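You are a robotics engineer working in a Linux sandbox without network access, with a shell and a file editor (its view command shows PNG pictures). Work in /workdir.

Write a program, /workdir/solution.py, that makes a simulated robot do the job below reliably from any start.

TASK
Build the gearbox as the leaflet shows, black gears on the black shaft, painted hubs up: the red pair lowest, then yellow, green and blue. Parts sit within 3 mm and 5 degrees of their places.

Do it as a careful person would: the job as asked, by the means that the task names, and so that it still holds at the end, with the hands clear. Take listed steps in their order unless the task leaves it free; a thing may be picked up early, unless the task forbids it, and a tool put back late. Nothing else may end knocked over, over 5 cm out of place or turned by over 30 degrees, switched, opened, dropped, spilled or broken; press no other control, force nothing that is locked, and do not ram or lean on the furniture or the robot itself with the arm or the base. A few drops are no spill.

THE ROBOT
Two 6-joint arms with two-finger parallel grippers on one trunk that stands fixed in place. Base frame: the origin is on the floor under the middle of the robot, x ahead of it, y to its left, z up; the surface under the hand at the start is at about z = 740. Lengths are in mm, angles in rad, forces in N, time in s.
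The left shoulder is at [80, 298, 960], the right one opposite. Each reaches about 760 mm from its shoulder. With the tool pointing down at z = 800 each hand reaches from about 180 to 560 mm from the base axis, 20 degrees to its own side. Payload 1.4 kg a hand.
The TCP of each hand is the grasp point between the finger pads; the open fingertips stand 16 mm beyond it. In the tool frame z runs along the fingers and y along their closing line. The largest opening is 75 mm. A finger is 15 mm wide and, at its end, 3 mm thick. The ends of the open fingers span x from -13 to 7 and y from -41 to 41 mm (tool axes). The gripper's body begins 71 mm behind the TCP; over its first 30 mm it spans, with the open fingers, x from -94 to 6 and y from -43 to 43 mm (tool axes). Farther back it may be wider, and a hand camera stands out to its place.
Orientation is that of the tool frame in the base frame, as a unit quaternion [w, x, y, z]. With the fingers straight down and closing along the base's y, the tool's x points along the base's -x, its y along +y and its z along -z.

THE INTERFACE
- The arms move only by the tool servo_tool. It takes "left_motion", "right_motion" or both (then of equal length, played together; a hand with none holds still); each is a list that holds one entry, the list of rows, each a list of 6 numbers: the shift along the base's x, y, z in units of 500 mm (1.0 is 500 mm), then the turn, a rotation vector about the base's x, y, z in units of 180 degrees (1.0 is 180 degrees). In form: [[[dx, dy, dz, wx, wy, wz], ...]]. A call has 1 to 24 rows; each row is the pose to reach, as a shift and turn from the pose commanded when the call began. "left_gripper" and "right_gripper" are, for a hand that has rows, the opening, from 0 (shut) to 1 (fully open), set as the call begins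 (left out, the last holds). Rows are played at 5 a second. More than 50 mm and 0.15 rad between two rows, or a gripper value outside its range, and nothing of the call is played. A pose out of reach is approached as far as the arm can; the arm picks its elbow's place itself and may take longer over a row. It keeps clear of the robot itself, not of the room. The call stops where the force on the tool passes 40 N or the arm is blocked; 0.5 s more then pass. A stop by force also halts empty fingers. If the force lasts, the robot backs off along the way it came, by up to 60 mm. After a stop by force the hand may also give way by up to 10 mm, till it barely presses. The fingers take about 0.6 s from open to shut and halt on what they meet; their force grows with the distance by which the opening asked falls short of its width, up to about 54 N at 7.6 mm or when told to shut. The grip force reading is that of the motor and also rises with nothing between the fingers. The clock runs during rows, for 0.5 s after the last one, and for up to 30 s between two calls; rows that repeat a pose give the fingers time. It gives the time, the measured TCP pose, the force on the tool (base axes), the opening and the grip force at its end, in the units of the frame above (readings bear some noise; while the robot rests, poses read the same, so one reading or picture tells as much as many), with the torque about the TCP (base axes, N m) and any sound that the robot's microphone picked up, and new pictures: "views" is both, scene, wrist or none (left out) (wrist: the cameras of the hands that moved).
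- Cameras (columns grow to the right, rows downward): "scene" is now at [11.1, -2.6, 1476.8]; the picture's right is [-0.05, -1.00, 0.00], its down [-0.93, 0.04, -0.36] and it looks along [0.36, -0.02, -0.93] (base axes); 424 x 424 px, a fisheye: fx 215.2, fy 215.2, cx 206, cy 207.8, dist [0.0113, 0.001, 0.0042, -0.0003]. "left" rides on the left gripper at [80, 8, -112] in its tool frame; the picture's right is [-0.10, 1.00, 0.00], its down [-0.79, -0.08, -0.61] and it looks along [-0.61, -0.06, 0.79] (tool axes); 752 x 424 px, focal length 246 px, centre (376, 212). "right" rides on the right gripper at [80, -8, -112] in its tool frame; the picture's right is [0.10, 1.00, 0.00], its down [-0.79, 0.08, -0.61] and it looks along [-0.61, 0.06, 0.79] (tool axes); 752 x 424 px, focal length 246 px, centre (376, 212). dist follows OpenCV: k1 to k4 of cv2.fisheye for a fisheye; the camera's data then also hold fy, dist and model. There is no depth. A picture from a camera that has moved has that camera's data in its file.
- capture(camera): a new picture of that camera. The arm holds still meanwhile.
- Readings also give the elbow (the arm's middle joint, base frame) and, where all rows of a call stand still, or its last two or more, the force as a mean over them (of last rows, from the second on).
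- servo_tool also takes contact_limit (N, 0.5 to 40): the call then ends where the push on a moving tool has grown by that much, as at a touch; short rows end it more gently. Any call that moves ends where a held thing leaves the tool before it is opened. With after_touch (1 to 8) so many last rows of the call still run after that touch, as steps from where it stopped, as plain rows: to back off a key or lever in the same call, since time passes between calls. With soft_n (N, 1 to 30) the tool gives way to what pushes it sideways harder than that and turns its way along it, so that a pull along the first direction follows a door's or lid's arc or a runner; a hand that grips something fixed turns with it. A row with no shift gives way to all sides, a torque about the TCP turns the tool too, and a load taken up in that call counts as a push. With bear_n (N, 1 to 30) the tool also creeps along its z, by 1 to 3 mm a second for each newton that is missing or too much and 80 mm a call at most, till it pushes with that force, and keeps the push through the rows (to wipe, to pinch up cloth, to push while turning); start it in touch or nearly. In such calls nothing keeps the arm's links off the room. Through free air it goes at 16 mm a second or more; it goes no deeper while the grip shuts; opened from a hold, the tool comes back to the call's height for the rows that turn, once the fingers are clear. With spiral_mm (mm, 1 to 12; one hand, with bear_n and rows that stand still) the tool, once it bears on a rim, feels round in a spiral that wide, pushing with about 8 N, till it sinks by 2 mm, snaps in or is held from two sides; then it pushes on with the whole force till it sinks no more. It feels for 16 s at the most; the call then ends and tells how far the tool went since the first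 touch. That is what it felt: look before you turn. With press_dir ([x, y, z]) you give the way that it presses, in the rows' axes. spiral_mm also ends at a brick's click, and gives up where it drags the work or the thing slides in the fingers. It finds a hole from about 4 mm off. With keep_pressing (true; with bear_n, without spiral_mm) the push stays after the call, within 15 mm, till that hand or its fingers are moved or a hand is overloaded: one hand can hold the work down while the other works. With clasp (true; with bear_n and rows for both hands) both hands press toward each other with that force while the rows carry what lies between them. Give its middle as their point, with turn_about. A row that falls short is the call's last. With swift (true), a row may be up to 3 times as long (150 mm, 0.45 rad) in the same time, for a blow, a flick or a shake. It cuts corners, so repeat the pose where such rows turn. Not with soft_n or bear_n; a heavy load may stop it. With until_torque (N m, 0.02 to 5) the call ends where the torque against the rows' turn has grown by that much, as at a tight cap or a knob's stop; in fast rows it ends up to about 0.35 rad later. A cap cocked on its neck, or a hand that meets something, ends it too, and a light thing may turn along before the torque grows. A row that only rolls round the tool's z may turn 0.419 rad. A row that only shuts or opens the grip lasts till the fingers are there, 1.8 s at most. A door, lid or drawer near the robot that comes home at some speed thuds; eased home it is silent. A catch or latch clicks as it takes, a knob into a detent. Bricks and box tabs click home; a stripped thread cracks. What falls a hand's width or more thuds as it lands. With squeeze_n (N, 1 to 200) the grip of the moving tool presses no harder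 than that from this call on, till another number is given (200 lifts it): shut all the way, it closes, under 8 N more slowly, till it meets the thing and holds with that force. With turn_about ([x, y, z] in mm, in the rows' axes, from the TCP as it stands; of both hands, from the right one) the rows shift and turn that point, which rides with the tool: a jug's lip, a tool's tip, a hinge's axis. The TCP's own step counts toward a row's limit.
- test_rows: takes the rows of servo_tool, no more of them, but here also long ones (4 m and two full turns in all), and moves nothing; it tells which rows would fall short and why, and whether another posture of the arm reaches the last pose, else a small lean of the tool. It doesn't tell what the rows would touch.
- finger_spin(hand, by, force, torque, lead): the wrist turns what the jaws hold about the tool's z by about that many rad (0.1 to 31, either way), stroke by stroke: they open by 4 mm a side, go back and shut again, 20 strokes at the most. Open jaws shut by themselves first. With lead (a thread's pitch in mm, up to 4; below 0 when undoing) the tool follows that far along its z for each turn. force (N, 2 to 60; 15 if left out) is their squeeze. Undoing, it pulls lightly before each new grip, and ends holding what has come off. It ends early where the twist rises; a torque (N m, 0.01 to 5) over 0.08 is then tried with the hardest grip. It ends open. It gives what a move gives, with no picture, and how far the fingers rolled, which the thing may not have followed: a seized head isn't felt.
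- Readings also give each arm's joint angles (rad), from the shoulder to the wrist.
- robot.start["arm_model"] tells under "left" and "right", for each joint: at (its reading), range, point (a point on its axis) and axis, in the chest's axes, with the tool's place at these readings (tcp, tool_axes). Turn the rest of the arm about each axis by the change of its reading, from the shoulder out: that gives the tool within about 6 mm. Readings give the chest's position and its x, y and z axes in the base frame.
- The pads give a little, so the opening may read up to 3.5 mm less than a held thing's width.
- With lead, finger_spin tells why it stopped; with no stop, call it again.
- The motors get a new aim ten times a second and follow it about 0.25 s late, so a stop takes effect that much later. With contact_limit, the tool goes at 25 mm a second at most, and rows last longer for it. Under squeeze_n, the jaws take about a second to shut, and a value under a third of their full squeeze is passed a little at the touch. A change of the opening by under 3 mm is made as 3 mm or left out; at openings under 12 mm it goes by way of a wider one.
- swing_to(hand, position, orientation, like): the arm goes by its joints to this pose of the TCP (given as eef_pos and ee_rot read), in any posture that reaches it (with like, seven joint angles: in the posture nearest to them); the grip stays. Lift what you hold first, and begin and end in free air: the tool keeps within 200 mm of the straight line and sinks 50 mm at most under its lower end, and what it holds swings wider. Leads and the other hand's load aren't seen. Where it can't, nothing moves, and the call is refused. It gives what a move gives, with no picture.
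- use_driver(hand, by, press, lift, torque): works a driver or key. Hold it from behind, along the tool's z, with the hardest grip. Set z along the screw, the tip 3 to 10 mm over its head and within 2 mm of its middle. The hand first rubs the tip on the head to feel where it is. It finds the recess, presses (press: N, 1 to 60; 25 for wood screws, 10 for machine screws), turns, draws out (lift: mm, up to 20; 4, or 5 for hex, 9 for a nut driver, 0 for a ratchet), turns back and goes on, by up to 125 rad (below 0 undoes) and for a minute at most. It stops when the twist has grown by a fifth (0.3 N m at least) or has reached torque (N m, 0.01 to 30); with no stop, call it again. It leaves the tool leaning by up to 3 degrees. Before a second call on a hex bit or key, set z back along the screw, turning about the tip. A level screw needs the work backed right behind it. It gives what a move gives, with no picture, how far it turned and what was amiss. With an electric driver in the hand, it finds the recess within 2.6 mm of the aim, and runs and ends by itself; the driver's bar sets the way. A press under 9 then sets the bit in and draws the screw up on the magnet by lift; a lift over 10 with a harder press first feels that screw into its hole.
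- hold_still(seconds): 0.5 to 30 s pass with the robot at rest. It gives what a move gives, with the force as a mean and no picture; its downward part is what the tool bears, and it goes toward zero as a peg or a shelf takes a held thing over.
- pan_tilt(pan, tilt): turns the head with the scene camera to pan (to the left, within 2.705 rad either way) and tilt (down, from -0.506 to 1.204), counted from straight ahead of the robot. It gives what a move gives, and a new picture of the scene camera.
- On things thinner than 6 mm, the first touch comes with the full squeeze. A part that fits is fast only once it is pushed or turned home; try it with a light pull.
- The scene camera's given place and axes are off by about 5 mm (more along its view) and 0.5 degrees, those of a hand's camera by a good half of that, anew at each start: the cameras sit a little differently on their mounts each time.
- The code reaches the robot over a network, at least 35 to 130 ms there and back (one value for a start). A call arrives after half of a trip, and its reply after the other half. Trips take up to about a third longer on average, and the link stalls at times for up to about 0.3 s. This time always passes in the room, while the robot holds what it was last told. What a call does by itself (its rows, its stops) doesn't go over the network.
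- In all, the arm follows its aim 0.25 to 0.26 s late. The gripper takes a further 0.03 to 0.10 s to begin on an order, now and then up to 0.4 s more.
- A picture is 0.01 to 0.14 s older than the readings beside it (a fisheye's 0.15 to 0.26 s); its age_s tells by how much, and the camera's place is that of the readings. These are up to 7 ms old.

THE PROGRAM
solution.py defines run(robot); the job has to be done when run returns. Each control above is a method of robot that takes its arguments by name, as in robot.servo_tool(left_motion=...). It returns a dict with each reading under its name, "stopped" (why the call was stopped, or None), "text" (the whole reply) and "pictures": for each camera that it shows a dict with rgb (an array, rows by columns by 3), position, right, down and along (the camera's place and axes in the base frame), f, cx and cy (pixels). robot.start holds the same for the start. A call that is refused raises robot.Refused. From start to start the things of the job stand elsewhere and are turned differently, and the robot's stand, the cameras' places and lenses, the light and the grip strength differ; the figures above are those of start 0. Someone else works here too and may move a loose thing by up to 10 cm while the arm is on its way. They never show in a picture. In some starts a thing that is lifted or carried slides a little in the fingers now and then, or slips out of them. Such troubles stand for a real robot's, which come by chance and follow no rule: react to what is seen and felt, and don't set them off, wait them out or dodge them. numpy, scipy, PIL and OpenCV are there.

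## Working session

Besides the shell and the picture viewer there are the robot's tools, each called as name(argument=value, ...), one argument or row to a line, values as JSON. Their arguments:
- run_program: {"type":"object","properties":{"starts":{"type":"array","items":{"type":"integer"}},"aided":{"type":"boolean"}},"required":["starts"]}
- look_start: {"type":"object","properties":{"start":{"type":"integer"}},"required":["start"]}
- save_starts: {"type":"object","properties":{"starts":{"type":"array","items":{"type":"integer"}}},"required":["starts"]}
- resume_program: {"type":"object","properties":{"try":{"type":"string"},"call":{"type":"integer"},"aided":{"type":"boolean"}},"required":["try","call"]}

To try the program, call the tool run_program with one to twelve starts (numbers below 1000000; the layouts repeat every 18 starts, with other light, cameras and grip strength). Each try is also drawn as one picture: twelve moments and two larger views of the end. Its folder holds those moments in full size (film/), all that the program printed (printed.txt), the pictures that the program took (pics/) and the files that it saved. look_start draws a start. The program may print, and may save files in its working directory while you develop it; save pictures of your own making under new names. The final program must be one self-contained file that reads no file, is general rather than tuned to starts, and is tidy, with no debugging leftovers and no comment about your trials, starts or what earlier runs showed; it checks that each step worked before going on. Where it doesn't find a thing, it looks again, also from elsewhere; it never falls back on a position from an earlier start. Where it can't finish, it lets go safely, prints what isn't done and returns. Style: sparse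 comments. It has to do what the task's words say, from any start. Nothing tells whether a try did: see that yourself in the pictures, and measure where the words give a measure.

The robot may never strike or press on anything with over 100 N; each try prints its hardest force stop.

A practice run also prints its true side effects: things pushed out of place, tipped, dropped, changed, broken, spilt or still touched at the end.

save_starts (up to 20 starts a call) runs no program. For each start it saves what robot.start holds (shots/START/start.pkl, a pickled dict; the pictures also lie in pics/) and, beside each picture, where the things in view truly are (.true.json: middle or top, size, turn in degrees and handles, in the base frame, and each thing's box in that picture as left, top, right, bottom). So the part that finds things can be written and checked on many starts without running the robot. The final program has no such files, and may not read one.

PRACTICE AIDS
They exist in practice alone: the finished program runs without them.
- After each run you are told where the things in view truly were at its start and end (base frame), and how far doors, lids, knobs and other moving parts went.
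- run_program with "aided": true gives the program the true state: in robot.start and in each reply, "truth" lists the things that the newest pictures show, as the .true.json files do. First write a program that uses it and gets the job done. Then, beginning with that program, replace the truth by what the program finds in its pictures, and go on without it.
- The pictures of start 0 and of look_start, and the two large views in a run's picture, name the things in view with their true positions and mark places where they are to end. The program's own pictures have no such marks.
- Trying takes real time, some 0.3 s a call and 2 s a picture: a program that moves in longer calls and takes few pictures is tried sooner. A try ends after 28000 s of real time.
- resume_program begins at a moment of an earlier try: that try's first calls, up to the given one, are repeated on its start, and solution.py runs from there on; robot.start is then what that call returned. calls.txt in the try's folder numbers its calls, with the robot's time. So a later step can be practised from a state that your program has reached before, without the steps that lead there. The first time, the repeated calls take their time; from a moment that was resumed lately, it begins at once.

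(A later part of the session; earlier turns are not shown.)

```bash
cd /workdir; wc -l dev/*.py; cat dev/job.py
```

```text
   201 dev/arm.py
    10 dev/dbg.py
   266 dev/detect.py
    52 dev/harness.py
   547 dev/job.py
    98 dev/kin.py
   236 dev/parts.py
   181 dev/plan.py
   330 dev/vision.py
  1921 total
import numpy as np
from kin import *
from vision import *
from arm import *
from parts import *
from detect import *
from plan import *
from harness import STATE  # DBG

SHAFT_FOOT, BEARING_FOOT, DRUM_FOOT, DOWEL_FOOT = 14.0, 24.0, 14.3, 81.0
BEARING_TOP = BEARING_FOOT + BEARING.height
# Parts that come in holders; each is taken to be there only if it shows there.
HOLDERS = [(MAIN_SHAFT, pose([HOLDER_X, HOLDER_Y, 0])), (OUTPUT_SHAFT, pose([HOLDER_X, -HOLDER_Y, 0])), (WASHER, pose([HOLDER_X, PEG_Y, 8])),
           (WASHER, pose([HOLDER_X, -PEG_Y, 8])), (PLATE, pose([-60, 330, 9], about(UP, np.pi / 2)))]
PARKED = np.array([-0.55, 0.1, 1.75, 1.35, 1.57, 0.0])
# The direction, in the tool frame, of the strip that a hand's camera sees below the fingers.
SIGHT = unit([-0.28, 0, 0.96])
LOOKOUTS = [(-140, 120, -0.3), (-140, 350, 0.3), (80, 360, -0.3), (80, 150, 0.35)]


class Step:
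    """One part's place: where its foot ends, at what height it engages, and how far it may slide down by itself."""

    def __init__(self, kind, x, y, z, entry, slide=0.0, onto=None):
        self.kind, self.at, self.depth, self.slide, self.onto = kind, pose([x, y, z]), entry - z, slide, onto
        self.part = None

    def places(self):
        """The poses at which the part may be let go, and their costs."""
        lifts = np.array([h for h in (0, 2, 4, 7, 12, 20, 30, 42) if h <= self.slide], float)
        return shifted(self.at @ self.kind.spins, lifts[:, None, None] * UP).reshape(-1, 4, 4), np.repeat(0.03 * lifts, len(self.kind.spins))


def leaflet_steps():
    steps = [Step(BEARING, 0, s * SEAT_Y, BEARING_FOOT, SEAT_TOP, 2.5) for s in (1, -1)]
    shafts = [Step(kind, 0, s * SEAT_Y, SHAFT_FOOT, BEARING_TOP) for kind, s in ((MAIN_SHAFT, 1), (OUTPUT_SHAFT, -1))]
    steps += shafts
    for level, pair in enumerate([*zip(BLACK_GEARS, SILVER_GEARS), (WASHER, WASHER)]):
        z = BEARING_TOP + 13 * level
        for kind, shaft_step in zip(pair, shafts):
            top = SHAFT_FOOT + shaft_step.kind.height
            steps.append(Step(kind, *shaft_step.at[:2, 3], z, top, max(top - z - 16, 6), shaft_step))
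    steps.append(Step(DRUM, BOSS_X, 0, DRUM_FOOT, BOSS_TOP))
    steps += [Step(DOWEL, 0, s * PILLAR_Y, DOWEL_FOOT, PILLAR_TOP, 2) for s in (1, -1)]
    return steps + [Step(PLATE, 0, 0, PILLAR_TOP, SHAFT_FOOT + MAIN_SHAFT.height)]


class Failed(Exception):
    """A move did not work; the job looks again and retries."""


def must(stopped):
    if stopped:
        raise Failed(stopped.split(';')[0])


class Cell:
    """The arms, what is known to lie around them, and safe ways to move and look."""

    def __init__(self, robot):
        self.robot = robot
        self.arms = [Arm(robot, name, robot.start) for name in SIDE]
        self.parts, self.leaflet = [], pose([165, -55, TABLE])
        self.held, self.holder, self.in_hand = None, None, np.eye(4)

    def solids(self, but=None):
        return fixture_solids() + [s for part in self.parts if part is not but for s in part.solids()]

    def around(self, but):
        return np.concatenate([fixture_posts(), *[part.posts() for part in self.parts if part is not but]]), self.leaflet

    def finder(self, views, but=None):
        hulls = [hull for part in self.parts if part is not but for hull in part_hulls(part)]
        return Finder(views, [*fixture_hulls(), leaflet_hull(self.leaflet), *hulls], self.solids(but))

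    def look(self, arm):
        if arm.name not in arm.reply.get('pictures', {}):
            arm.grip(None, 1, views='wrist')
        if self.held:
            self.held.at = self.holder.hand() @ self.in_hand
        view = arm.make_view(arm.reply['pictures'][arm.name], self.solids())
        keep_view(view)  # DBG
        return view

    def carried_points(self, arm):
        points = hand_points(arm.width)
        return np.r_[points, carry(self.in_hand, self.held.outline())] if self.held and arm is self.holder else points

    def slack(self):
        """The further room to leave under a held part that can slide far down in the fingers."""
        return 12 if self.held and self.held.kind.tall else 0

    def aloft(self, arm, hand):
        """The pose above this one at which the hand and its load clear everything."""
        low = carry(hand, self.carried_points(arm))[:, 2].min()
        return arm.within_reach(shifted(hand, UP * max(SAFE_HEIGHT + self.slack() - low, 0)))

    def rise(self, arm):
        above = self.aloft(arm, arm.hand())
        if above[2, 3] > arm.hand()[2, 3] + 4:
            must(arm.line(above, rest=0))

    def sweep(self, arm, q, **options):
        path, points = np.linspace(arm.q, q, 25)[1:], self.carried_points(arm)
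        for _ in range(40):
            x = carry(arm.hand(path), points)
            low = (x[..., 2].min(1) < SAFE_HEIGHT + self.slack() - 6) | (ground_gap(x, self.leaflet).min(1) < 20)
            if not low[:-1].any():
                break
            path[:-1, 1] -= 0.01 * low[:-1]
        must(arm.follow(path, step=36, **options))

    def park(self, arm):
        if np.abs(arm.q - PARKED).max() > 0.1:
            self.rise(arm)
            self.sweep(arm, PARKED, rest=0)

    def swing(self, arm, hand, **options):
        """Rises clear of everything and goes by the joints to a pose that is clear too."""
        self.park(self.arms[arm is self.arms[0]])
        self.rise(arm)
        arm.anchor()
        self.sweep(arm, arm.joints(hand), **options)

    def travel(self, arm, hand, **options):
        above = self.aloft(arm, hand)
        if above[2, 3] < hand[2, 3] + 4:
            self.swing(arm, above, **options)
        else:
            self.swing(arm, above, rest=0)
            must(arm.line(arm.within_reach(hand), **options))

    def view_pose(self, arm, point, turn, distance):
        """A hand pose, clear of everything, from which the camera sees this point."""
        to = carry(arm.board, np.array([point], float))[0] - [60, 300 * arm.side, 0]
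        turns = inverse(arm.board)[:3, :3] @ tool_rot(np.arctan2(to[1], to[0]) + turn, np.radians(np.arange(-10, 60, 5)))
        hands = pose(point - turns @ (distance * SIGHT + arm.mount[:3, 3]), turns)
        return self.aloft(arm, hands[np.argmax(np.minimum(arm.room(hands), 0.13))])

    def look_at(self, arm, point, turn):
        self.swing(arm, self.view_pose(arm, point, turn, 280), views='wrist', opening=FULL_OPENING)
        return self.look(arm)

    def look_around(self, point):
        arm = self.arms[int(carry(self.arms[0].board, point[None])[0, 1] < 0)]
        return [self.look_at(arm, point + LEFT * arm.side * y, -0.003 * arm.side * y) for y in (-90, 10, 110)]

    def survey(self, arm, shift=0):
        return [self.look_at(arm, [x + shift, arm.side * (y + shift), 0], arm.side * turn * (-1 if shift else 1)) for x, y, turn in LOOKOUTS]

    def find_board(self):
        for arm in self.arms:
            must(arm.follow(np.linspace(arm.q, PARKED, 10)[1:], opening=FULL_OPENING, rest=0))
        for pan in (0.0, 0.3, -0.3):
            board, quality = find_board(self.robot.pan_tilt(pan=pan, tilt=1.0)['pictures']['scene'])
            if quality > 0.85:
                for arm in self.arms:
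                    arm.board = board
                return
        raise Failed('the board is not in sight')

    def calibrate(self, arm):
        shots, views = [], []
        for turn, distance in ((0.3 * arm.side, 330), (-0.4 * arm.side, 300)):
            self.swing(arm, self.view_pose(arm, [0, 0, 20], turn, distance), views='wrist')
            shots.append(arm.reply)
        arm.fit_mount([(reply['pictures'][arm.name], reply[arm.name + '_gripper_width']) for reply in shots])
        for reply in shots:
            arm.read(reply)
            views.append(self.look(arm))
        return views


class Job(Cell):
    def __init__(self, robot):
        super().__init__(robot)
        self.steps, self.decoys = leaflet_steps(), []
        self.random, self.mishaps, self.trouble = np.random.default_rng(0), 0, None

    def missing(self):
        kinds = [step.kind for step in self.steps]
        for part in self.parts:
            kinds.remove(part.kind)
        return kinds

    def allowed(self, x):
        behind, along = np.moveaxis((x[..., :2] - self.leaflet[:2, 3]) @ self.leaflet[:2, :2], -1, 0)
        ok = (x[..., 0] > ZONE[0]) & (x[..., 0] < ZONE[1]) & (np.abs(x[..., 1]) < ZONE[2]) & ((behind < 0) | (np.abs(along) > 216))
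        for spot in self.decoys:
            ok &= np.linalg.norm(x[..., :2] - spot[:2], axis=-1) > 8
        return ok

    def take_stock(self):
        self.find_board()
        views = [view for arm in self.arms[::-1] for view in self.calibrate(arm) + self.survey(arm)]
        self.leaflet = Finder(views, fixture_hulls()).leaflet()
        self.find_missing(views, 0.1)

    def find_missing(self, views, least):
        for kind, home in HOLDERS:
            if kind in self.missing() and all(np.linalg.norm(part.at[:3, 3] - home[:3, 3]) > 10 for part in self.parts):
                self.parts += self.finder(views).in_holder(kind, home, max(least - 0.15, 0))
        self.parts += self.finder(views).find(self.missing(), self.allowed, least)

    def review(self, views, least):
        """Drops the loose parts that new views no longer show, and finds those that are missing."""
        for part in [part for part in self.parts if not part.fitted]:
            finder = self.finder(views, part)
            if finder.score(part.kind, part.at[None])[1][0] > 0.8 and finder.polish(part.kind, part.at, part.vague)[0] < 0:
                log('gone', part.kind.name, part.centre)  # DBG
                self.parts.remove(part)
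        self.find_missing(views, least)

    def seek(self, kind, near=None, floor=0.0):
        """Looks for a missing part: first where it was last, then everywhere, then everywhere from other sides."""
        views = [] if near is None else self.look_around(near * [1, 1, 0])
        for least, shift in ((0.3, None), (0.18, 0), (0.08, 35)):
            if shift is not None:
                views = views[-8:] + [view for arm in self.arms for view in self.survey(arm, shift)]
            if views:
                self.review(views, max(least, floor))
            if kind not in self.missing():
                return True
        return False

    def study(self, part):
        """Finds a loose part anew in views of its own, all round the place where it was thought to be."""
        kind, centre = part.kind, part.centre
        finder = self.finder(self.look_around(centre), part)
        merit, share, at = finder.polish(kind, part.at, part.vague)
        log('   believed', merit, share, Part(kind, at).centre, Part(kind, at).tilt)  # DBG
        if kind is PLATE or part.tilt > 5 or (merit < 0.7 and (share < 0.6 or merit < 0.2)):
            other = finder.search(kind, lambda x: self.allowed(x) & (np.linalg.norm(x[..., :2] - centre[:2], axis=-1) < 125), centre[:2])
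            log('   search', other[0], Part(kind, other[1]).centre, Part(kind, other[1]).tilt, *STATE['families'])  # DBG
            if other[0] > merit + (0.25 if part.vague < 1 else -0.1):
                (merit, at), part.vague = other, 2.5
        part.at, part.studied, part.doubted = finder.drum_ends(at) if kind is DRUM else at, True, False
        part.vague = min(part.vague, 1.5 if merit > 0.4 else 2.5)
        truth_of(part, 'studied')  # DBG
        if merit < 0.1:
            self.parts.remove(part)
            self.decoys.append(centre)
            raise Failed(f'the {kind.name} is not where it was seen')

    def sight(self, part, view):
        """Refines a loose part's pose in a close view; it fails if the part does not show there."""
        finder = self.finder([view], part)
        merit, share, at = finder.polish(part.kind, part.at, part.vague)
        log('   sight', merit, 'share', share, 'seen', finder.score(part.kind, at[None])[1][0], Part(part.kind, at).centre - part.centre)  # DBG
        if share < 0.5 and merit < (-0.35 if part.studied else 0.0) and finder.score(part.kind, at[None])[1][0] > 0.15:
            raise Failed(f'the {part.kind.name} has moved')
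        if share > 0.58 or merit > 0.2:
            part.at = at

    def tell_twins(self, part, width):
        """Swaps the names of the twin gears if the one in the fingers has the other's width, and tells whether it did."""
        other = TWINS.get(part.kind)
        if other is None or any(step.part for step in self.steps if step.kind is other):
            return False
        if abs(width - 2 * other.radius) > abs(other.radius - part.kind.radius):
            return False
        for twin in [part, *self.loose(other)]:
            twin.kind, twin.doubted = TWINS[twin.kind], True
        return True

    def pick(self, part, move):
        arm, part.at, part.doubted = move.arm, move.start, True
        self.swing(arm, self.aloft(arm, part.at @ move.tool), views='wrist', opening=open_to(move.width))
        self.sight(part, self.look(arm))
        must(arm.line(arm.within_reach(shifted(part.at @ move.tool, UP * 35)), views='wrist'))
        self.sight(part, self.look(arm))
        goal = part.at @ move.tool
        if part.kind is WASHER and part.at[2, 3] < ground_level(part.centre[None])[0] + 2:
            goal = shifted(goal, -UP * (1 + ground_gap(carry(goal, hand_points(arm.width)), self.leaflet).min()))
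        back = unit(UP - goal[:3, 1] * goal[2, 1])
        must(arm.line(shifted(goal, back * 12), step=12))
        if not arm.settle(goal, PAD, 1.3, back * 9):
            raise Failed(f'the fingers did not get round the {part.kind.name}')
        arm.grip(0, 6)
        log('gripped', arm.width, move.width, pose_gap(arm.hand(), goal)[:3])  # DBG
        truth_of(part, 'at grip')  # DBG
        mistaken = self.tell_twins(part, arm.width + PAD_GIVE)
        if mistaken or abs(arm.width - move.width + 1) > 4:
            arm.grip(open_to(move.width))
            raise Failed(f'this is the {part.kind.name}' if mistaken else f'the fingers missed the {part.kind.name}')
        self.held, self.holder, self.in_hand = part, arm, inverse(arm.hand()) @ part.at
        part.vague, part.studied = 5.0 if part.tilt > 60 else part.vague if part.kind.long else 2.5, False
        self.in_hand[1, 3] -= (self.in_hand @ move.tool @ np.r_[PAD, 1])[1]
        must(arm.line(shifted(arm.hand(), back * 25), step=8, rest=0))

    def held_pose(self):
        return self.holder.hand() @ self.in_hand

    def possible_slides(self, hand):
        """How far down the held part may have slid: till it hangs by its tip, and at least till it fits between the fingers."""
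        part, points = self.held, self.held.outline()
        overlap = carry(hand @ self.in_hand, points)[:, 2] - carry(hand, hand_points(0))[:, 2].min()
        excess = 2 * np.hypot(points[:, 0], points[:, 1]) - self.holder.width
        least = (overlap[part.kind.tall & (excess > 8)] - 2).max(initial=-8 if part.vague > 3 else -1.5)
        return np.arange(least, overlap[excess > -1].max(initial=max(least + 2, 1.5)), 0.5)

    def measure_held(self, view):
        """Finds how the part really sits in the fingers: its slide and swivel, then the rest. Returns how well it shows there."""
        part, solids, tries, expected = self.held, self.solids(self.held), [], view.hand @ self.in_hand
        slides, pried = self.possible_slides(view.hand), part.vague > 3 and part.kind.tall
        for swivel in 0.08 * np.arange(-3, 4) if part.kind is PLATE else 0.04 * np.arange(-15, 16) if pried else [0]:
            turn = view.hand @ pose(PAD, about(LEFT, swivel)) @ pose(-PAD) @ inverse(view.hand)
            part.at, down = turn @ expected, -turn[:3, 2]
            scores = slide_scores(part, view, slides, down, solids) + 0.08 * np.exp(-0.5 * slides ** 2) * (swivel == 0)
            best = np.argmax(scores - 0.004 * slides)
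            part.at = shifted(part.at, down * slides[best])
            sides = view.strength(facing_edges(part, view, part.kind.edges, solids)).mean() - 0.15 * (swivel != 0) if pried else 0
            tries.append((scores[best] - 0.004 * slides[best] + sides, scores[best], swivel, part.at))
        _, score, swivel, rough = max(tries, key=lambda t: t[0])
        slid = (score > 0.32 or slides[0] > 0) and np.linalg.norm(pose_gap(rough, expected) / [3, 3, 2.5, 0.05, 0.05, 0.05]) > 1
        part.at = rough = rough if slid else expected
        closing, depth = view.hand[:3, 1], 1.2 if slid else min(part.vague, 1.2 if part.kind.long else 2.5)
        axes = np.kron(np.eye(2), np.c_[unit(np.cross(closing, rough[:3, 2])), closing, rough[:3, 2]])
        spread = doubt([depth, 0.5, 2 if part.vague > 3 else 0.8], [1, 0.2, 0.01] if part.kind.long else [1, 1.5, 1])
        share = fit_part(part, [view], axes @ spread @ axes.T, solids, (4, 3, 2, 1.5), held=True)
        log('in hand', score, 'tilt', part.tilt, 'slid', expected[2, 3] - rough[2, 3], 'share', share, pose_gap(part.at, rough)[:3], np.degrees(pose_gap(part.at, rough)[3:]))  # DBG
        part.at = part.at if share > 0.3 else rough
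        score -= 0.08 * (part.vague > 3 and share < 0.1)
        self.in_hand, part.vague = inverse(view.hand) @ part.at, part.vague if pried and abs(swivel) > 0.1 else min(part.vague, 2.5)
        truth_of(part, 'in hand')  # DBG
        return score

    def best_place(self, places, extra, rise=25):
        arm = self.holder
        cost, hands = best_hands(arm, places, extra, inverse(self.in_hand)[None], np.array([arm.width + 6]), self.around(self.held), rise)
        return cost[0], hands[0] @ self.in_hand

    def let_go(self, **options):
        arm, self.held = self.holder, None
        arm.grip(arm.width + 8)
        must(arm.line(arm.within_reach(shifted(arm.hand(), UP * 45)), step=12, **options))

    def set_down(self, end, rest):
        arm, part = self.holder, self.held
        self.travel(arm, shifted(end, UP * (25 + self.slack())) @ inverse(self.in_hand), views='wrist')
        view = self.look(arm)
        if rest[2, 2] > 0.9:
            self.measure_held(view)
        arm.line(shifted(end, UP * 6) @ inverse(self.in_hand), step=10)
        arm.line(shifted(end, -UP * 2) @ inverse(self.in_hand), step=3, free=False, contact_limit=10)
        log('set down', self.held_pose()[:3, 3], end[:3, 3])  # DBG
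        part.at, part.vague, part.doubted = rest, 2.5, min(rest[2, 2], end[2, 2]) < 0.99 or part.kind.tall
        self.let_go(rest=0)

    def put_aside(self):
        """Sets the held part down at a free spot, in whatever way the grasp allows."""
        part, posts = self.held, self.around(self.held)[0]
        ways = []
        for rest, slanting in stations(part.kind, self.holder.board, posts, False):
            places = np.r_[rest, slanting]
            cost, end = self.best_place(places, falls(places) + 2 - 2 * abs(rest[0, 2, 2]))
            ways.append((cost, end if np.isfinite(cost) else rest[0], rest[0]))
        cost, end, rest = min(ways, key=lambda way: way[0])
        if not np.isfinite(cost):
            end = pose(rest[:3, 3], self.held_pose()[:3, :3])
            end[2, 3] -= carry(end @ inverse(self.in_hand), self.carried_points(self.holder))[:, 2].min()
        self.set_down(end, rest)

    def insert(self, step, end, farther):
        """One try at bringing the held part into its place, aiming so much farther from the camera.

        Tells whether it is in far enough to be let go.
        """
        arm = self.holder
        entry = shifted(end, UP * (step.at[2, 3] + step.depth - end[2, 3]))
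        self.travel(arm, shifted(entry, UP * (22 + self.slack())) @ inverse(self.in_hand), views='wrist')
        view, planned = self.look(arm), self.in_hand
        clear = self.measure_held(view)
        if clear < 0.28 and self.mishaps < 3:
            raise Failed(f'the {step.kind.name} does not show as it should in the fingers')
        change = np.linalg.norm(pose_gap(self.in_hand, planned) / [4, 4, 4, 0.12, 0.12, 0.12])
        if change > 3 and step.kind.tall:
            raise Failed(f'the {step.kind.name} has slid in the fingers')
        if change > 1:
            return False
        if step.onto:
            spindle = Part(step.onto.kind, step.onto.at)
            if fit_part(spindle, [view], doubt([0.5, 0.5, 0.3], [0.8, 0.8, 0.01]), self.solids(step.onto.part)) > 0.15:
                step.onto.part.at, entry[:2, 3] = spindle.at, carry(spindle.at, UP[None] * spindle.kind.height)[0, :2]
            log('shaft top', entry[:2, 3])  # DBG
        entry = shifted(entry, farther * unit((entry[:3, 3] - view.eye) * [1, 1, 0]))
        tool = inverse(self.in_hand)
        if not arm.settle(shifted(entry, UP * 3) @ tool, self.in_hand[:3, 3], 0.8):
            return False
        first = shifted(entry, -UP * min(6, entry[2, 3] - end[2, 3] + 2))
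        stopped = arm.line(first @ tool, step=2, free=False)
        log('entered', bool(stopped), self.held_pose()[:3, 3], arm.reply[arm.name + '_force'])  # DBG
        if stopped or self.held_pose()[2, 3] > entry[2, 3] - 2.5:
            arm.grip(None, 3, bear_n=10, spiral_mm=4, press_dir=[0, 0, -1])
            log('spiral', self.held_pose()[:3, 3], arm.reply[arm.name + '_force'])  # DBG
        entered = self.off_line(entry) < (5 if step.onto else 8) and self.held_pose()[2, 3] < entry[2, 3] - 1.5
        if entered and self.push_home(step, end, entry):
            return True
        self.held.vague = 3.5
        must(arm.line(shifted(arm.hand(), UP * (entry[2, 3] + 15 - self.held_pose()[2, 3])), step=8, rest=0, free=False))
        return False

    def off_line(self, place):
        return np.linalg.norm(self.held_pose()[:2, 3] - place[:2, 3])

    def push_home(self, step, end, entry):
        """Lowers the held part until it is in far enough; one that cannot slide on by itself, until it is felt to sit."""
        enough = end[2, 3] + 2.5 if step.onto is None else entry[2, 3] - 7
        for beyond in (0 if step.onto else 4, 9, 15):
            stopped = self.holder.line(shifted(end, -UP * beyond) @ inverse(self.in_hand), step=4, free=False, contact_limit=14)
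            foot = self.held_pose()[:3, 3]
            log('down', bool(stopped), foot, 'end', end[2, 3], self.holder.reply[self.holder.name + '_force'])  # DBG
            if not self.holding():
                raise Failed(f'the {step.kind.name} slipped out')
            jammed = self.holder.reply[self.holder.name + '_force'][2] > 19 and foot[2] > enough
            if jammed or self.off_line(end) > 8:
                return False
            if foot[2] < enough and (step.slide or stopped or foot[2] > end[2, 3] - beyond + 1.5):
                break
        return foot[2] < enough

    def fit(self, step, end):
        arm, part = self.holder, self.held
        for farther in (0, -1.5, -4, 2.5, -6.5, 0):
            if self.insert(step, end, farther):
                break
            cost, end = self.best_place(*step.places(), step.depth + 10)
            if not np.isfinite(cost):
                raise Failed(f'the {part.kind.name} has shifted in the fingers')
        else:
            raise Failed(f'the {part.kind.name} did not go in')
        part.at, part.fitted, step.part = step.at, True, part
        self.let_go(views='wrist')
        self.check(step, [self.look(arm)])

    def rests_at(self, step, views):
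        """How well the fitted part shows on its way in, and how far above its place."""
        part, best = step.part, (-1.0, 0.0)
        play = 0.7 + 0.02 * step.at[2, 3] * bool(step.onto)
        for lift in np.arange(0, step.depth + 3, 4.0):
            part.at = shifted(step.at, UP * lift)
            share = fit_part(part, views, doubt([play, play, 1.5], [1, 1, 1]), self.solids(part), (2 + 2 * play, 3, 2, 1.5))
            best = max(best, ((share + clarity(part, views, self.solids(part))) / 2 - 0.15 * (lift > 0), part.at[2, 3] - step.at[2, 3]))
            if best[0] > 0.6:
                break
        part.at = step.at
        filled = min(hole_brightness(step.at[:3, 3] + UP * step.depth, views) / 0.48, 1) if part.kind is DOWEL else 1
        log('placed', *best, filled)  # DBG
        truth_of(part, 'placed')  # DBG
        return best[0] * filled ** 2, best[1]

    def check(self, step, views):
        """Makes sure by sight that the part sits in its place; if not, it counts as loose again."""
        part = step.part
        sure, lift = self.rests_at(step, views)
        if sure < 0.5 or lift > 2:
            sure, lift = self.rests_at(step, self.look_around(part.centre))
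        if sure > 0.35 and lift > 2.5:
            part.at, part.vague, part.fitted, step.part = shifted(step.at, UP * lift), 0.4, False, None
            part.studied, part.doubted = True, False
            raise Failed(f'the {part.kind.name} is not all the way down')
        if sure < 0.4:
            self.parts.remove(part)
            if self.seek(part.kind, floor=0.45) or sure < (0.28 if step.onto else 0.36):
                step.part = None
                raise Failed(f'the {part.kind.name} is not in its place')
            self.parts.append(part)
            print(f'The {part.kind.name} shows only faintly in its place, but nowhere else.')

    def holding(self):
        return self.held is not None and self.holder.width > 3

    def recover(self):
        """After a failed move: finds a part that has fallen, or sets down one that is still held."""
        if self.held:
            self.holder.grip(None, 3)
        if self.holding():
            self.put_aside()
        elif self.held:
            part, near, self.held = self.held, self.held_pose()[:3, 3], None
            self.parts.remove(part)
            self.decoys = []
            self.seek(part.kind, near)

    def loose(self, kind):
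        return [part for part in self.parts if part.kind is kind and not part.fitted]

    def advance(self, step):
        """Makes one move toward finishing the step."""
        if not self.loose(step.kind) and not self.seek(step.kind):
            self.decoys = []
            raise Failed(f'no {step.kind.name} is in sight')
        for part in sorted(self.loose(step.kind), key=lambda p: np.linalg.norm(p.centre - 5 * step.at[:3, 3])):
            log('=====', step.kind.name, part.centre, part.tilt)  # DBG
            if part.doubted:
                self.study(part)
            move = plan_move(self.arms, part, step, self.around(part), lambda n: self.random.random(n) * 0.5 * max(self.mishaps - 1, 0))
            if move:
                self.pick(part, move)
                return self.fit(step, move.end) if move.rest is None else self.set_down(move.end, move.rest)
            part.doubted = True
        raise Failed(f'no {step.kind.name} can be taken')

    def attempt(self, *actions):
        """Tells whether the actions ran through."""
        try:
            for action in actions:
                action()
            return True
        except (Failed, self.robot.Refused) as trouble:
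            log('FAILED', trouble)  # DBG
            print('Setback:', trouble)
            self.mishaps, self.trouble = self.mishaps + 1, trouble
            return False

    def build(self):
        if not self.parts and not any(self.attempt(self.take_stock) for _ in range(3)):
            return
        checkpoint(self)  # DBG
        for step in self.steps:
            self.mishaps, self.decoys = 0, []
            for _ in range(16):
                if not step.part and self.mishaps < 9:
                    self.attempt(self.recover, lambda: self.advance(step))
                    checkpoint(self)  # DBG
            if not step.part:
                return

    def finish(self):
        undone = [step.kind.name for step in self.steps if not step.part]
        print(f'Not fitted ({self.trouble}): ' + ', '.join(undone) if undone else 'The gearbox is built.')
        for _ in range(3):
            if self.holding():
                self.attempt(self.put_aside)
        for arm in self.arms:
            if not any(self.attempt(lambda: self.park(arm)) for _ in range(3)):
                print(f'The {arm.name} arm could not be parked: {self.trouble}')


def run(robot):
    cv2.setNumThreads(1)
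    job = Job(robot)
    try:
        job.build()
    except (ArithmeticError, LookupError, ValueError) as error:
        job.trouble = error
    job.finish()
```

```bash
cd /workdir; cat dev/detect.py; cat tmp/dr.py
```

```text
import cv2
import numpy as np
from kin import *
from vision import *
from parts import *
from harness import STATE  # DBG

# Ranges of warmth, hue and log brightness, in a picture balanced on the wooden board.
COLOURS = [('steel', (-0.1, 0.41), (-0.08, 0.08), (-1.2, 9)), ('steel', (0.04, 0.24), (-0.155, 0), (-0.9, -0.25)),
           ('black', (-0.2, 0.38), (-0.1, 0.12), (-9, -0.5)), ('black', (-0.3, 0.66), (-0.14, 0.3), (-9, -1.15)),
           ('black', (-9, 9), (-9, 9), (-9, -1.65)),
           ('red', (0.1, 9), (0.14, 9), (-0.85, 9)), ('yellow', (0.3, 9), (-9, -0.05), (-0.2, 9)),
           ('yellow', (0.6, 9), (-9, -0.07), (-0.9, 9)),
           ('green', (-0.3, 0.25), (-9, -0.3), (-0.85, 9)), ('blue', (-9, -0.1), (0, 9), (-0.7, 9)),
           ('brass', (0.6, 9), (-0.18, -0.035), (-0.8, 0.5))]
ZONE = (-225.0, 290.0, 630.0)


def in_pieces(function, rows):
    """Applies a function to many rows with little memory."""
    return np.concatenate([function(rows[k:k + 300]) for k in range(0, len(rows), 300)])


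def ground_level(x):
    level = np.full(x.shape[:-1], TABLE)
    for near, far, half, top in ((*BOARD, 0), BASE):
        level[(x[..., 0] > near) & (x[..., 0] < far) & (np.abs(x[..., 1]) < half)] = top
    return level


def evidence(view):
    """For each pixel and stuff, from -1 to 1, how surely it shows that stuff."""
    if view.maps is None:
        board = np.stack(np.meshgrid(np.arange(-175, 146, 8.0), np.arange(-415, 416, 8.0), 0.0), -1).reshape(-1, 3)
        wood = view.sample(view.img, view.project(board[view.shows(board) & (ground_level(board) == 0)]))
        warmth = wood[:, 0] / (wood[:, 2] + 1)
        white = np.median(wood[warmth >= 0.8 * np.percentile(warmth, 75)], 0) / [1.2, 1, 0.68] if len(wood) > 30 else 130
        c = view.img / np.float32(np.maximum(white, 1))
        light = c.mean(-1) + np.float32(0.04)
        traits = [c @ np.float32([0.9, 0, -0.9]) / light, c @ np.float32([0.66, -1.11, 0.45]) / light, np.log(light)]
        depth = dict.fromkeys(STUFFS, -9.0)
        for name, *ranges in COLOURS:
            inside = [np.minimum(t - low, high - t) / soft for t, (low, high), soft in zip(traits, ranges, (0.035, 0.025, 0.15))]
            depth[name] = np.maximum(depth[name], np.min(inside, 0))
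        for name in PAINTS:
            depth[name] = cv2.dilate(np.float32(depth[name]), np.ones((3, 1)))
        # A gear's back has no paint near it; that of a black one may shine grey.
        unpainted = -np.max([depth[name] for name in PAINTS], 0)
        depth['bare steel'] = np.minimum(depth['steel'], unpainted)
        depth['bare black'] = np.minimum(np.maximum(depth['black'], np.minimum(depth['steel'], 0.45)), unpainted)
        view.maps = np.stack([np.tanh(depth[name]) for name in STUFFS], -1).astype(np.float16)
    return view.maps


def solid_hull(foot, axis, radius, height):
    return np.concatenate([circle(foot + z * axis, radius, ANY, 12, axis)[:, 0] for z in (0, height)])


def part_hulls(part):
    return [solid_hull(*solid) for solid in part.solids(-2.5)]


def leaflet_hull(foot):
    return carry(foot, np.array([[x, y, z] for x, z in ((-3, 0), (150, 265), (190, 0)) for y in (-216, 216)], float))


def fixture_hulls():
    corners = np.array([[BASE[0], -BASE[2], 0], [BASE[0], BASE[2], 0], [BASE[1], BASE[2], 0], [BASE[1], -BASE[2], 0]])
    sides = [np.r_[solid_hull(a, UP, 2, BASE[3]), solid_hull(b, UP, 2, BASE[3])] for a, b in zip(corners, np.roll(corners, 1, 0))]
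    return [housing_hull(), *sides, *[solid_hull(*solid) for solid in fixture_solids() if solid[3] > 15]]


def resting(kind, x):
    """Poses of a part lowered onto the ground, from rows of x, y, heading and tilt."""
    turn = about(UP, x[:, 2]) @ about(LEFT, x[:, 3])
    m = pose(x[:, :2] @ np.eye(3)[:2] - turn @ kind.middle, turn)
    points = carry(m, np.r_[kind.skin[:, :3], Part(kind, None).outline()])
    m[:, 2, 3] += (ground_level(points) - points[..., 2]).max(1)
    return m


def tipped(kind, x):
    """Rows of x, y, heading and tilt, with the flat discs among them tipped over any edge that they overhang."""
    x, lean = x.copy(), np.radians(np.arange(70, 3, -1.0))
    flat = np.abs(np.sin(x[:, 3])) < 1e-6
    for near, far, half, step in ((*BOARD, -TABLE), BASE):
        out = x[:, :2] - np.clip(x[:, :2], [near, -half], [far, half])
        beyond = np.linalg.norm(out, axis=1)
        overhang = (step / np.sin(lean) - kind.radius) * np.cos(lean) + 5 * np.sin(lean)
        tilt = np.interp(beyond, overhang, lean)
        rows = flat & (beyond > 0) & (beyond < kind.radius * np.cos(tilt) + 1)
        x[rows, 2], x[rows, 3] = np.arctan2(out[rows, 1], out[rows, 0]), x[rows, 3] + tilt[rows]
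    return x


class Finder:
    """Scores poses of parts by the colours in some views; pixels of things already known do not count."""

    def __init__(self, views, hulls, solids=()):
        self.views, self.open, self.solids = views, [view.blind == 0 for view in views], list(solids)
        self.random = np.random.default_rng(0)
        for view, free in zip(views, self.open):
            table = np.array([[x, y, TABLE] for x in np.linspace(-222, 440, 30) for y in np.linspace(-640, 640, 50)])
            free &= view.outline([table[(table - view.eye) @ view.axes[:, 2] > 20]]) > 0
        self.explain(hulls)

    def explain(self, hulls):
        for view, free in zip(self.views, self.open):
            free &= view.outline(hulls, 1) == 0

    def probe(self, k, x, stuff):
        """The evidence at points x in the k-th view, and how much a square millimetre counts there."""
        view = self.views[k]
        u, v = np.moveaxis(np.rint(view.project(x)).astype(int), -1, 0)
        rows, columns = self.open[k].shape
        inside = (u >= 0) & (u < columns) & (v >= 0) & (v < rows)
        low = x[..., 2] < 0
        inside[low] &= ground_level(x[low] + (view.eye - x[low]) * x[low, 2:] / (x[low, 2:] - view.eye[2])) < 0
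        u, v = u * inside, v * inside
        nearness = np.minimum(260 ** 2 / np.sum((x - view.eye) ** 2, -1), 1.3)
        return evidence(view)[v, u, stuff], nearness * (inside & self.open[k][v, u])

    def top_view(self, x, stuff):
        found, weight = np.array([self.probe(k, x, STUFFS.index(stuff)) for k in range(len(self.views))]).swapaxes(0, 1)
        return np.sum((found + 1) * weight, 0) / (2 * weight.sum(0) + 0.5)

    def leaflet(self):
        """The pose of the foot of the leaflet, which leans back behind the board."""
        paper = self.top_view(np.stack(np.meshgrid(np.arange(100, 340, 2.0), np.arange(-500, 500, 2.0), TABLE, indexing='ij'), -1)[:, :, 0], 'steel')
        along = np.linspace(-205, 205, 24)
        marks = np.array([[x, y, 0, sign] for x, sign in ((3, 1), (-3, -1), (-8, -0.5)) for y in along]
                         + [[x, s * y, 0, sign] for s in (1, -1) for y, sign in ((206, 1), (216, -1)) for x in (3, 7)])
        x, y, turn = np.meshgrid(np.arange(165, 270, 2.0), np.arange(-200, 200, 4.0), np.radians(np.arange(-18, 19)))
        feet = pose(np.c_[x.ravel(), y.ravel(), np.full(x.size, TABLE)], about(UP, turn.ravel()))

        def match(feet):
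            cells = np.clip(np.rint((carry(feet, marks[:, :3])[..., :2] - [100, -500]) / 2).astype(int), 0, np.array(paper.shape) - 1)
            return paper[cells[..., 0], cells[..., 1]] @ marks[:, 3]

        return feet[np.argmax(in_pieces(match, feet))]

    def score(self, kind, poses):
        """How well parts at these poses match, from -1 to 1, and how many full views' worth of them is seen."""
        samples, n = np.r_[kind.skin, kind.halo], len(kind.skin)
        x, normals = carry(poses, samples[:, :3]), samples[:, 3:6] @ np.swapaxes(poses[:, :3, :3], 1, 2)
        total, seen = np.zeros((2, len(poses)))
        for k, view in enumerate(self.views):
            rows = view.inside(poses[:, :3, 3], -40)
            if rows.any():
                found, weight = self.probe(k, x[rows], samples[:, 6].astype(int))
                facing = np.sum(unit(view.eye - x[rows]) * normals[rows], -1)
                body = weight[:, :n] * np.maximum(facing[:, :n], 0) * kind.skin[:, 7] / (0.25 * kind.skin[:, 7].sum())
                beside = weight[:, n:] * np.maximum(0.5 - np.abs(facing[:, n:]), 0)
                spill = np.sum(np.maximum(found[:, n:], 0) * beside, 1) / (beside.sum(1) + 0.1)
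                total[rows] += np.sum(found[:, :n] * body, 1) - 0.7 * spill * body.sum(1)
                seen[rows] += body.sum(1)
        return total / (seen + 0.15 + 0.05 * len(self.views)), seen

    def taken(self, x):
        """Which places lie within a thing already known."""
        discs = np.array([[*(foot + axis * h / 2)[:2], r] for foot, axis, r, h in self.solids]).reshape(-1, 3)
        return np.any(np.linalg.norm(x[:, None, :2] - discs[:, :2], axis=-1) < discs[:, 2] + 3, 1)

    def seeds(self, kind, allowed):
        """The places where the kind's stuffs show most."""
        cell = 2.5
        grid = np.stack(np.meshgrid(np.arange(ZONE[0], ZONE[1], cell), np.arange(-ZONE[2], ZONE[2], cell), [0.0], indexing='ij'), -1)[:, :, 0]
        grid[..., 2], ok, out = ground_level(grid), allowed(grid), []
        body = [(kind.stuff, z) for z in ((kind.radius, 0.7 * kind.height) if kind.long else (min(kind.height, 8),))]
        for stuff, z in body + [(STUFFS[int(s)], 11) for s in np.unique(kind.skin[:, 6]) if STUFFS[int(s)] not in (kind.stuff, 'bare steel')]:
            heat = np.zeros(ok.shape)
            heat[ok] = self.top_view(grid[ok] + UP * z, stuff)
            heat = cv2.GaussianBlur(heat, (0, 0), min(0.5 * kind.radius, 7) / cell)
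            peaks = np.argwhere((heat == cv2.dilate(heat, np.ones((9, 9)))) & (heat > 0.06))
            out += [grid[i, j, :2] for i, j in sorted(peaks, key=lambda p: -heat[tuple(p)])[:5]]
        return np.array(out).reshape(-1, 2)

    def polish(self, kind, at, vague=2.5):
        """Fits a pose to the edges. Returns a merit from colours and edges, the share of edges found, and the pose."""
        part = Part(kind, at)
        views = sorted([view for view in self.views if view.shows(part.centre[None])[0] or len(self.views) < 3],
                       key=lambda view: np.linalg.norm(view.eye - part.centre))[:4]
        spread = doubt([vague, vague, 0.5], [0.3, 0.3, vague]) if part.level else doubt([vague, vague, 0.7], [2, 2, 4])
        share = fit_part(part, views, spread, self.solids, (7, 5, 3, 2, 1.5) if vague > 1 else (3, 2, 1.5))
        if share < 0.4:
            part.at = at
        quality = self.score(kind, part.at[None])[0][0]
        credit = 0.4 if kind.paint and part.tilt > 90 else 0.8
        return quality + credit * max(share - 0.4, 0), share, part.at if kind is PLATE else aligned(part.at, at)

    def drum_ends(self, at):
        """This pose of the drum or the reverse, whichever fits better: its ends differ only in the length of their pins."""
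        pivot = DRUM.middle[2] if abs(at[2, 2]) > 0.99 else np.mean(DRUM.sections[2][:2])
        fits = [self.polish(DRUM, m, 1.5)[1:] for m in (at, at @ pose(2 * pivot * UP, about(AHEAD, np.pi)))]
        log('   ends', *[x for share, m in fits for x in (share, clarity(Part(DRUM, m), self.views, self.solids))], at[:3, 2])  # DBG
        return max(fits, key=lambda fit: fit[0] + clarity(Part(DRUM, fit[1]), self.views, self.solids))[1]

    def search(self, kind, allowed, hint=()):
        """The best resting pose of a part of this kind, and its merit."""
        seeds = np.r_[self.seeds(kind, allowed), np.reshape(hint, (-1, 2))]
        if not len(seeds):
            return -1.0, None
        count, reach = 50 if kind.radius < 40 else 400, 0.15 * max(kind.height, 2 * kind.radius)

        def poses(x):
            return resting(kind, x if kind.long or kind is PLATE else tipped(kind, x))

        def slanting(x):
            return np.abs(np.sin(2 * x[:, 3])) > 1e-6

        def rarity(x):
            return 0.1 * slanting(x) + 0.15 * (kind is DOWEL) * (x[:, 4] > 1) + 2 * (self.taken(x) | ~allowed(x))

        x = np.array([[*seed, 0, tilt, tilt] for seed in seeds for tilt in np.radians(kind.tilts)])
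        for keep, scale in zip((4, 3, 2, 2, 1, 1, 1, 1), (1, 0.7, 0.5, 0.35, 0.25, 0.15, 0.1, 0.06)):
            spread = [reach, reach, 4 if scale == 1 else 0.7, 0, 0] + np.outer(slanting(x), [0, 0, 0, 0.3, 0])
            steps = self.random.normal(size=(len(x), count // 2 if len(x) > 20 else count, 5)) * scale * spread[:, None]
            steps[:, 0] = 0
            tries = (x[:, None] + steps).reshape(-1, 5)
            merits = in_pieces(lambda x: self.score(kind, poses(x))[0] - rarity(x), tries).reshape(len(x), -1)
            x, merit = tries.reshape(steps.shape)[np.arange(len(x)), merits.argmax(1)], merits.max(1)
            order = np.argsort(-merit)
            order = order[merit[order] > merit.max() - 0.35 - scale]
            x = np.concatenate([x[order][x[order, 4] == tilt][:keep] for tilt in np.unique(x[:, 4])])
        x = np.r_[x, np.reshape(hint, (-1, 2)) @ np.eye(5)[:2]]
        found = [self.polish(kind, at) for at in poses(x)]
        STATE['families'] = ['%d:%.2f/%.2f' % (np.degrees(r[4]), f[0], f[1]) for r, f in zip(x, found)]  # DBG
        merit, upright = np.array([f[0] for f in found]) - rarity(x), np.array([f[2][2, 2] for f in found])
        best = np.argmax(merit - 0.05 * (upright < 0.5) - 0.15 * (upright < -0.5) * (kind.paint is not None))
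        return merit[best], found[best][2]

    def in_holder(self, kind, home, least):
        """The part, if it shows in its holder: seated, or askew as after a fall."""
        sides = about(UP, np.radians(np.arange(0, 360, 15)))
        askew = np.concatenate([pose(off * sides[:, 0], rotvec(lean * np.cross(UP, sides[:, 0]))) for off, lean in ((3, 0), (5, 0.7))])
        askew = home @ pose(kind.middle) @ askew @ pose(-kind.middle)
        seated = self.polish(kind, home, 0.4)[0]
        merit, _, at = self.polish(kind, askew[self.score(kind, askew)[0].argmax()])
        log('   holder', kind.name, seated, merit, at[:3, 3] - home[:3, 3], Part(kind, at).tilt)  # DBG
        if merit > max(seated, least) + 0.25:
            return [Part(kind, at)]
        return [Part(kind, home, 0.4)] if seated > least else []

    def find(self, kinds, allowed, least):
        """A part for each of these kinds that shows well enough, the surest first."""
        def candidate(kind):
            merit, at = self.search(kind, allowed)
            return merit, at, kind, None if at is None else self.score(kind, at[None])[0][0]

        def precedence(kind):
            """Large parts come first; the silver twin waits, as glare makes the black one look like steel."""
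            return 0.1 * np.log(kind.skin[:, 7].sum()) - 0.28 * (kind in TWINS and kind.stuff == 'steel')

        out, best = [], [candidate(kind) for kind in kinds]
        while best:
            best.sort(key=lambda b: b[0] + precedence(b[2]))
            merit, at, kind, quality = best.pop()
            if merit > least and abs(self.score(kind, at[None])[0][0] - quality) > 0.05:
                best.append(candidate(kind))
            elif merit > least:
                out.append(Part(kind, at))
                out[-1].doubted = merit < 0.4 or out[-1].tilt > 2
                out[-1].merit = merit; log('found', kind.name, merit, out[-1].centre, out[-1].tilt)  # DBG
                self.explain(part_hulls(out[-1]))
                self.solids += out[-1].solids()
        return out
from fv import *
def drops():
    for f in sorted(glob.glob('/workdir/runs/050_*/drops.pkl')):
        D=pickle.load(open(f,'rb')); o=D['origin']; taken=[]
        for v in D['refs']: v.img=v.img.astype(np.float32)
        for n,d in enumerate(D['drops']):
            for v in d['views']: v.img=v.img.astype(np.float32)
            known=[Part(KINDS[k],at) for k,at,fit in d['parts']]
            T=[t for t in d['truth'] if NAMES.get(t['name'],t['name'])==d['kind']]
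            T=[t for t in T if all(np.linalg.norm(np.array(t['centre'])-o-p.centre)>6 for p in known if p.kind.name==d['kind']) and all(np.linalg.norm(np.array(t['centre'])-o-c)>3 for c in taken)]
            t=min(T,key=lambda t:np.linalg.norm(np.array(t['centre'])-o)) if T else None
            c=np.array(t['centre'])-o if t else None
            yield dict(name=f.split('start')[1][:4]+'.%d'%n,kind=KINDS[d['kind']],views=d['views'],refs=D['refs'],known=known,centre=c,tilt=t and t['tilt'],earlier=list(taken),leaflet=D['leaflet'],arms=D['arms'],calls=d['calls'])
            if t: taken.append(c)
if __name__=='__main__':
    ims=[]
    for d in drops():
        c=d['centre']; print(d['name'],d['kind'].name.replace(' gear with the',''),None if c is None else c.round(),d['tilt'],'eye shift %.1f'%max(np.linalg.norm(a.eye-b.eye) for a,b in zip(d['views'],d['refs'])))
        if c is not None and abs(c[1])<110 and -80<c[0]<100:
            v=min(d['views'],key=lambda v:np.linalg.norm((v.eye-c)[:2]/np.linalg.norm(v.eye-c)-.6*unit(c[:2])))
            im=bright(crop(v,c,55,200)).copy(); cv2.putText(im,d['name'],(3,14),0,.5,(255,255,0),1); cv2.circle(im,(100,100),2,(255,0,0),-1); ims.append(im)
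    sheet(ims,8)
```

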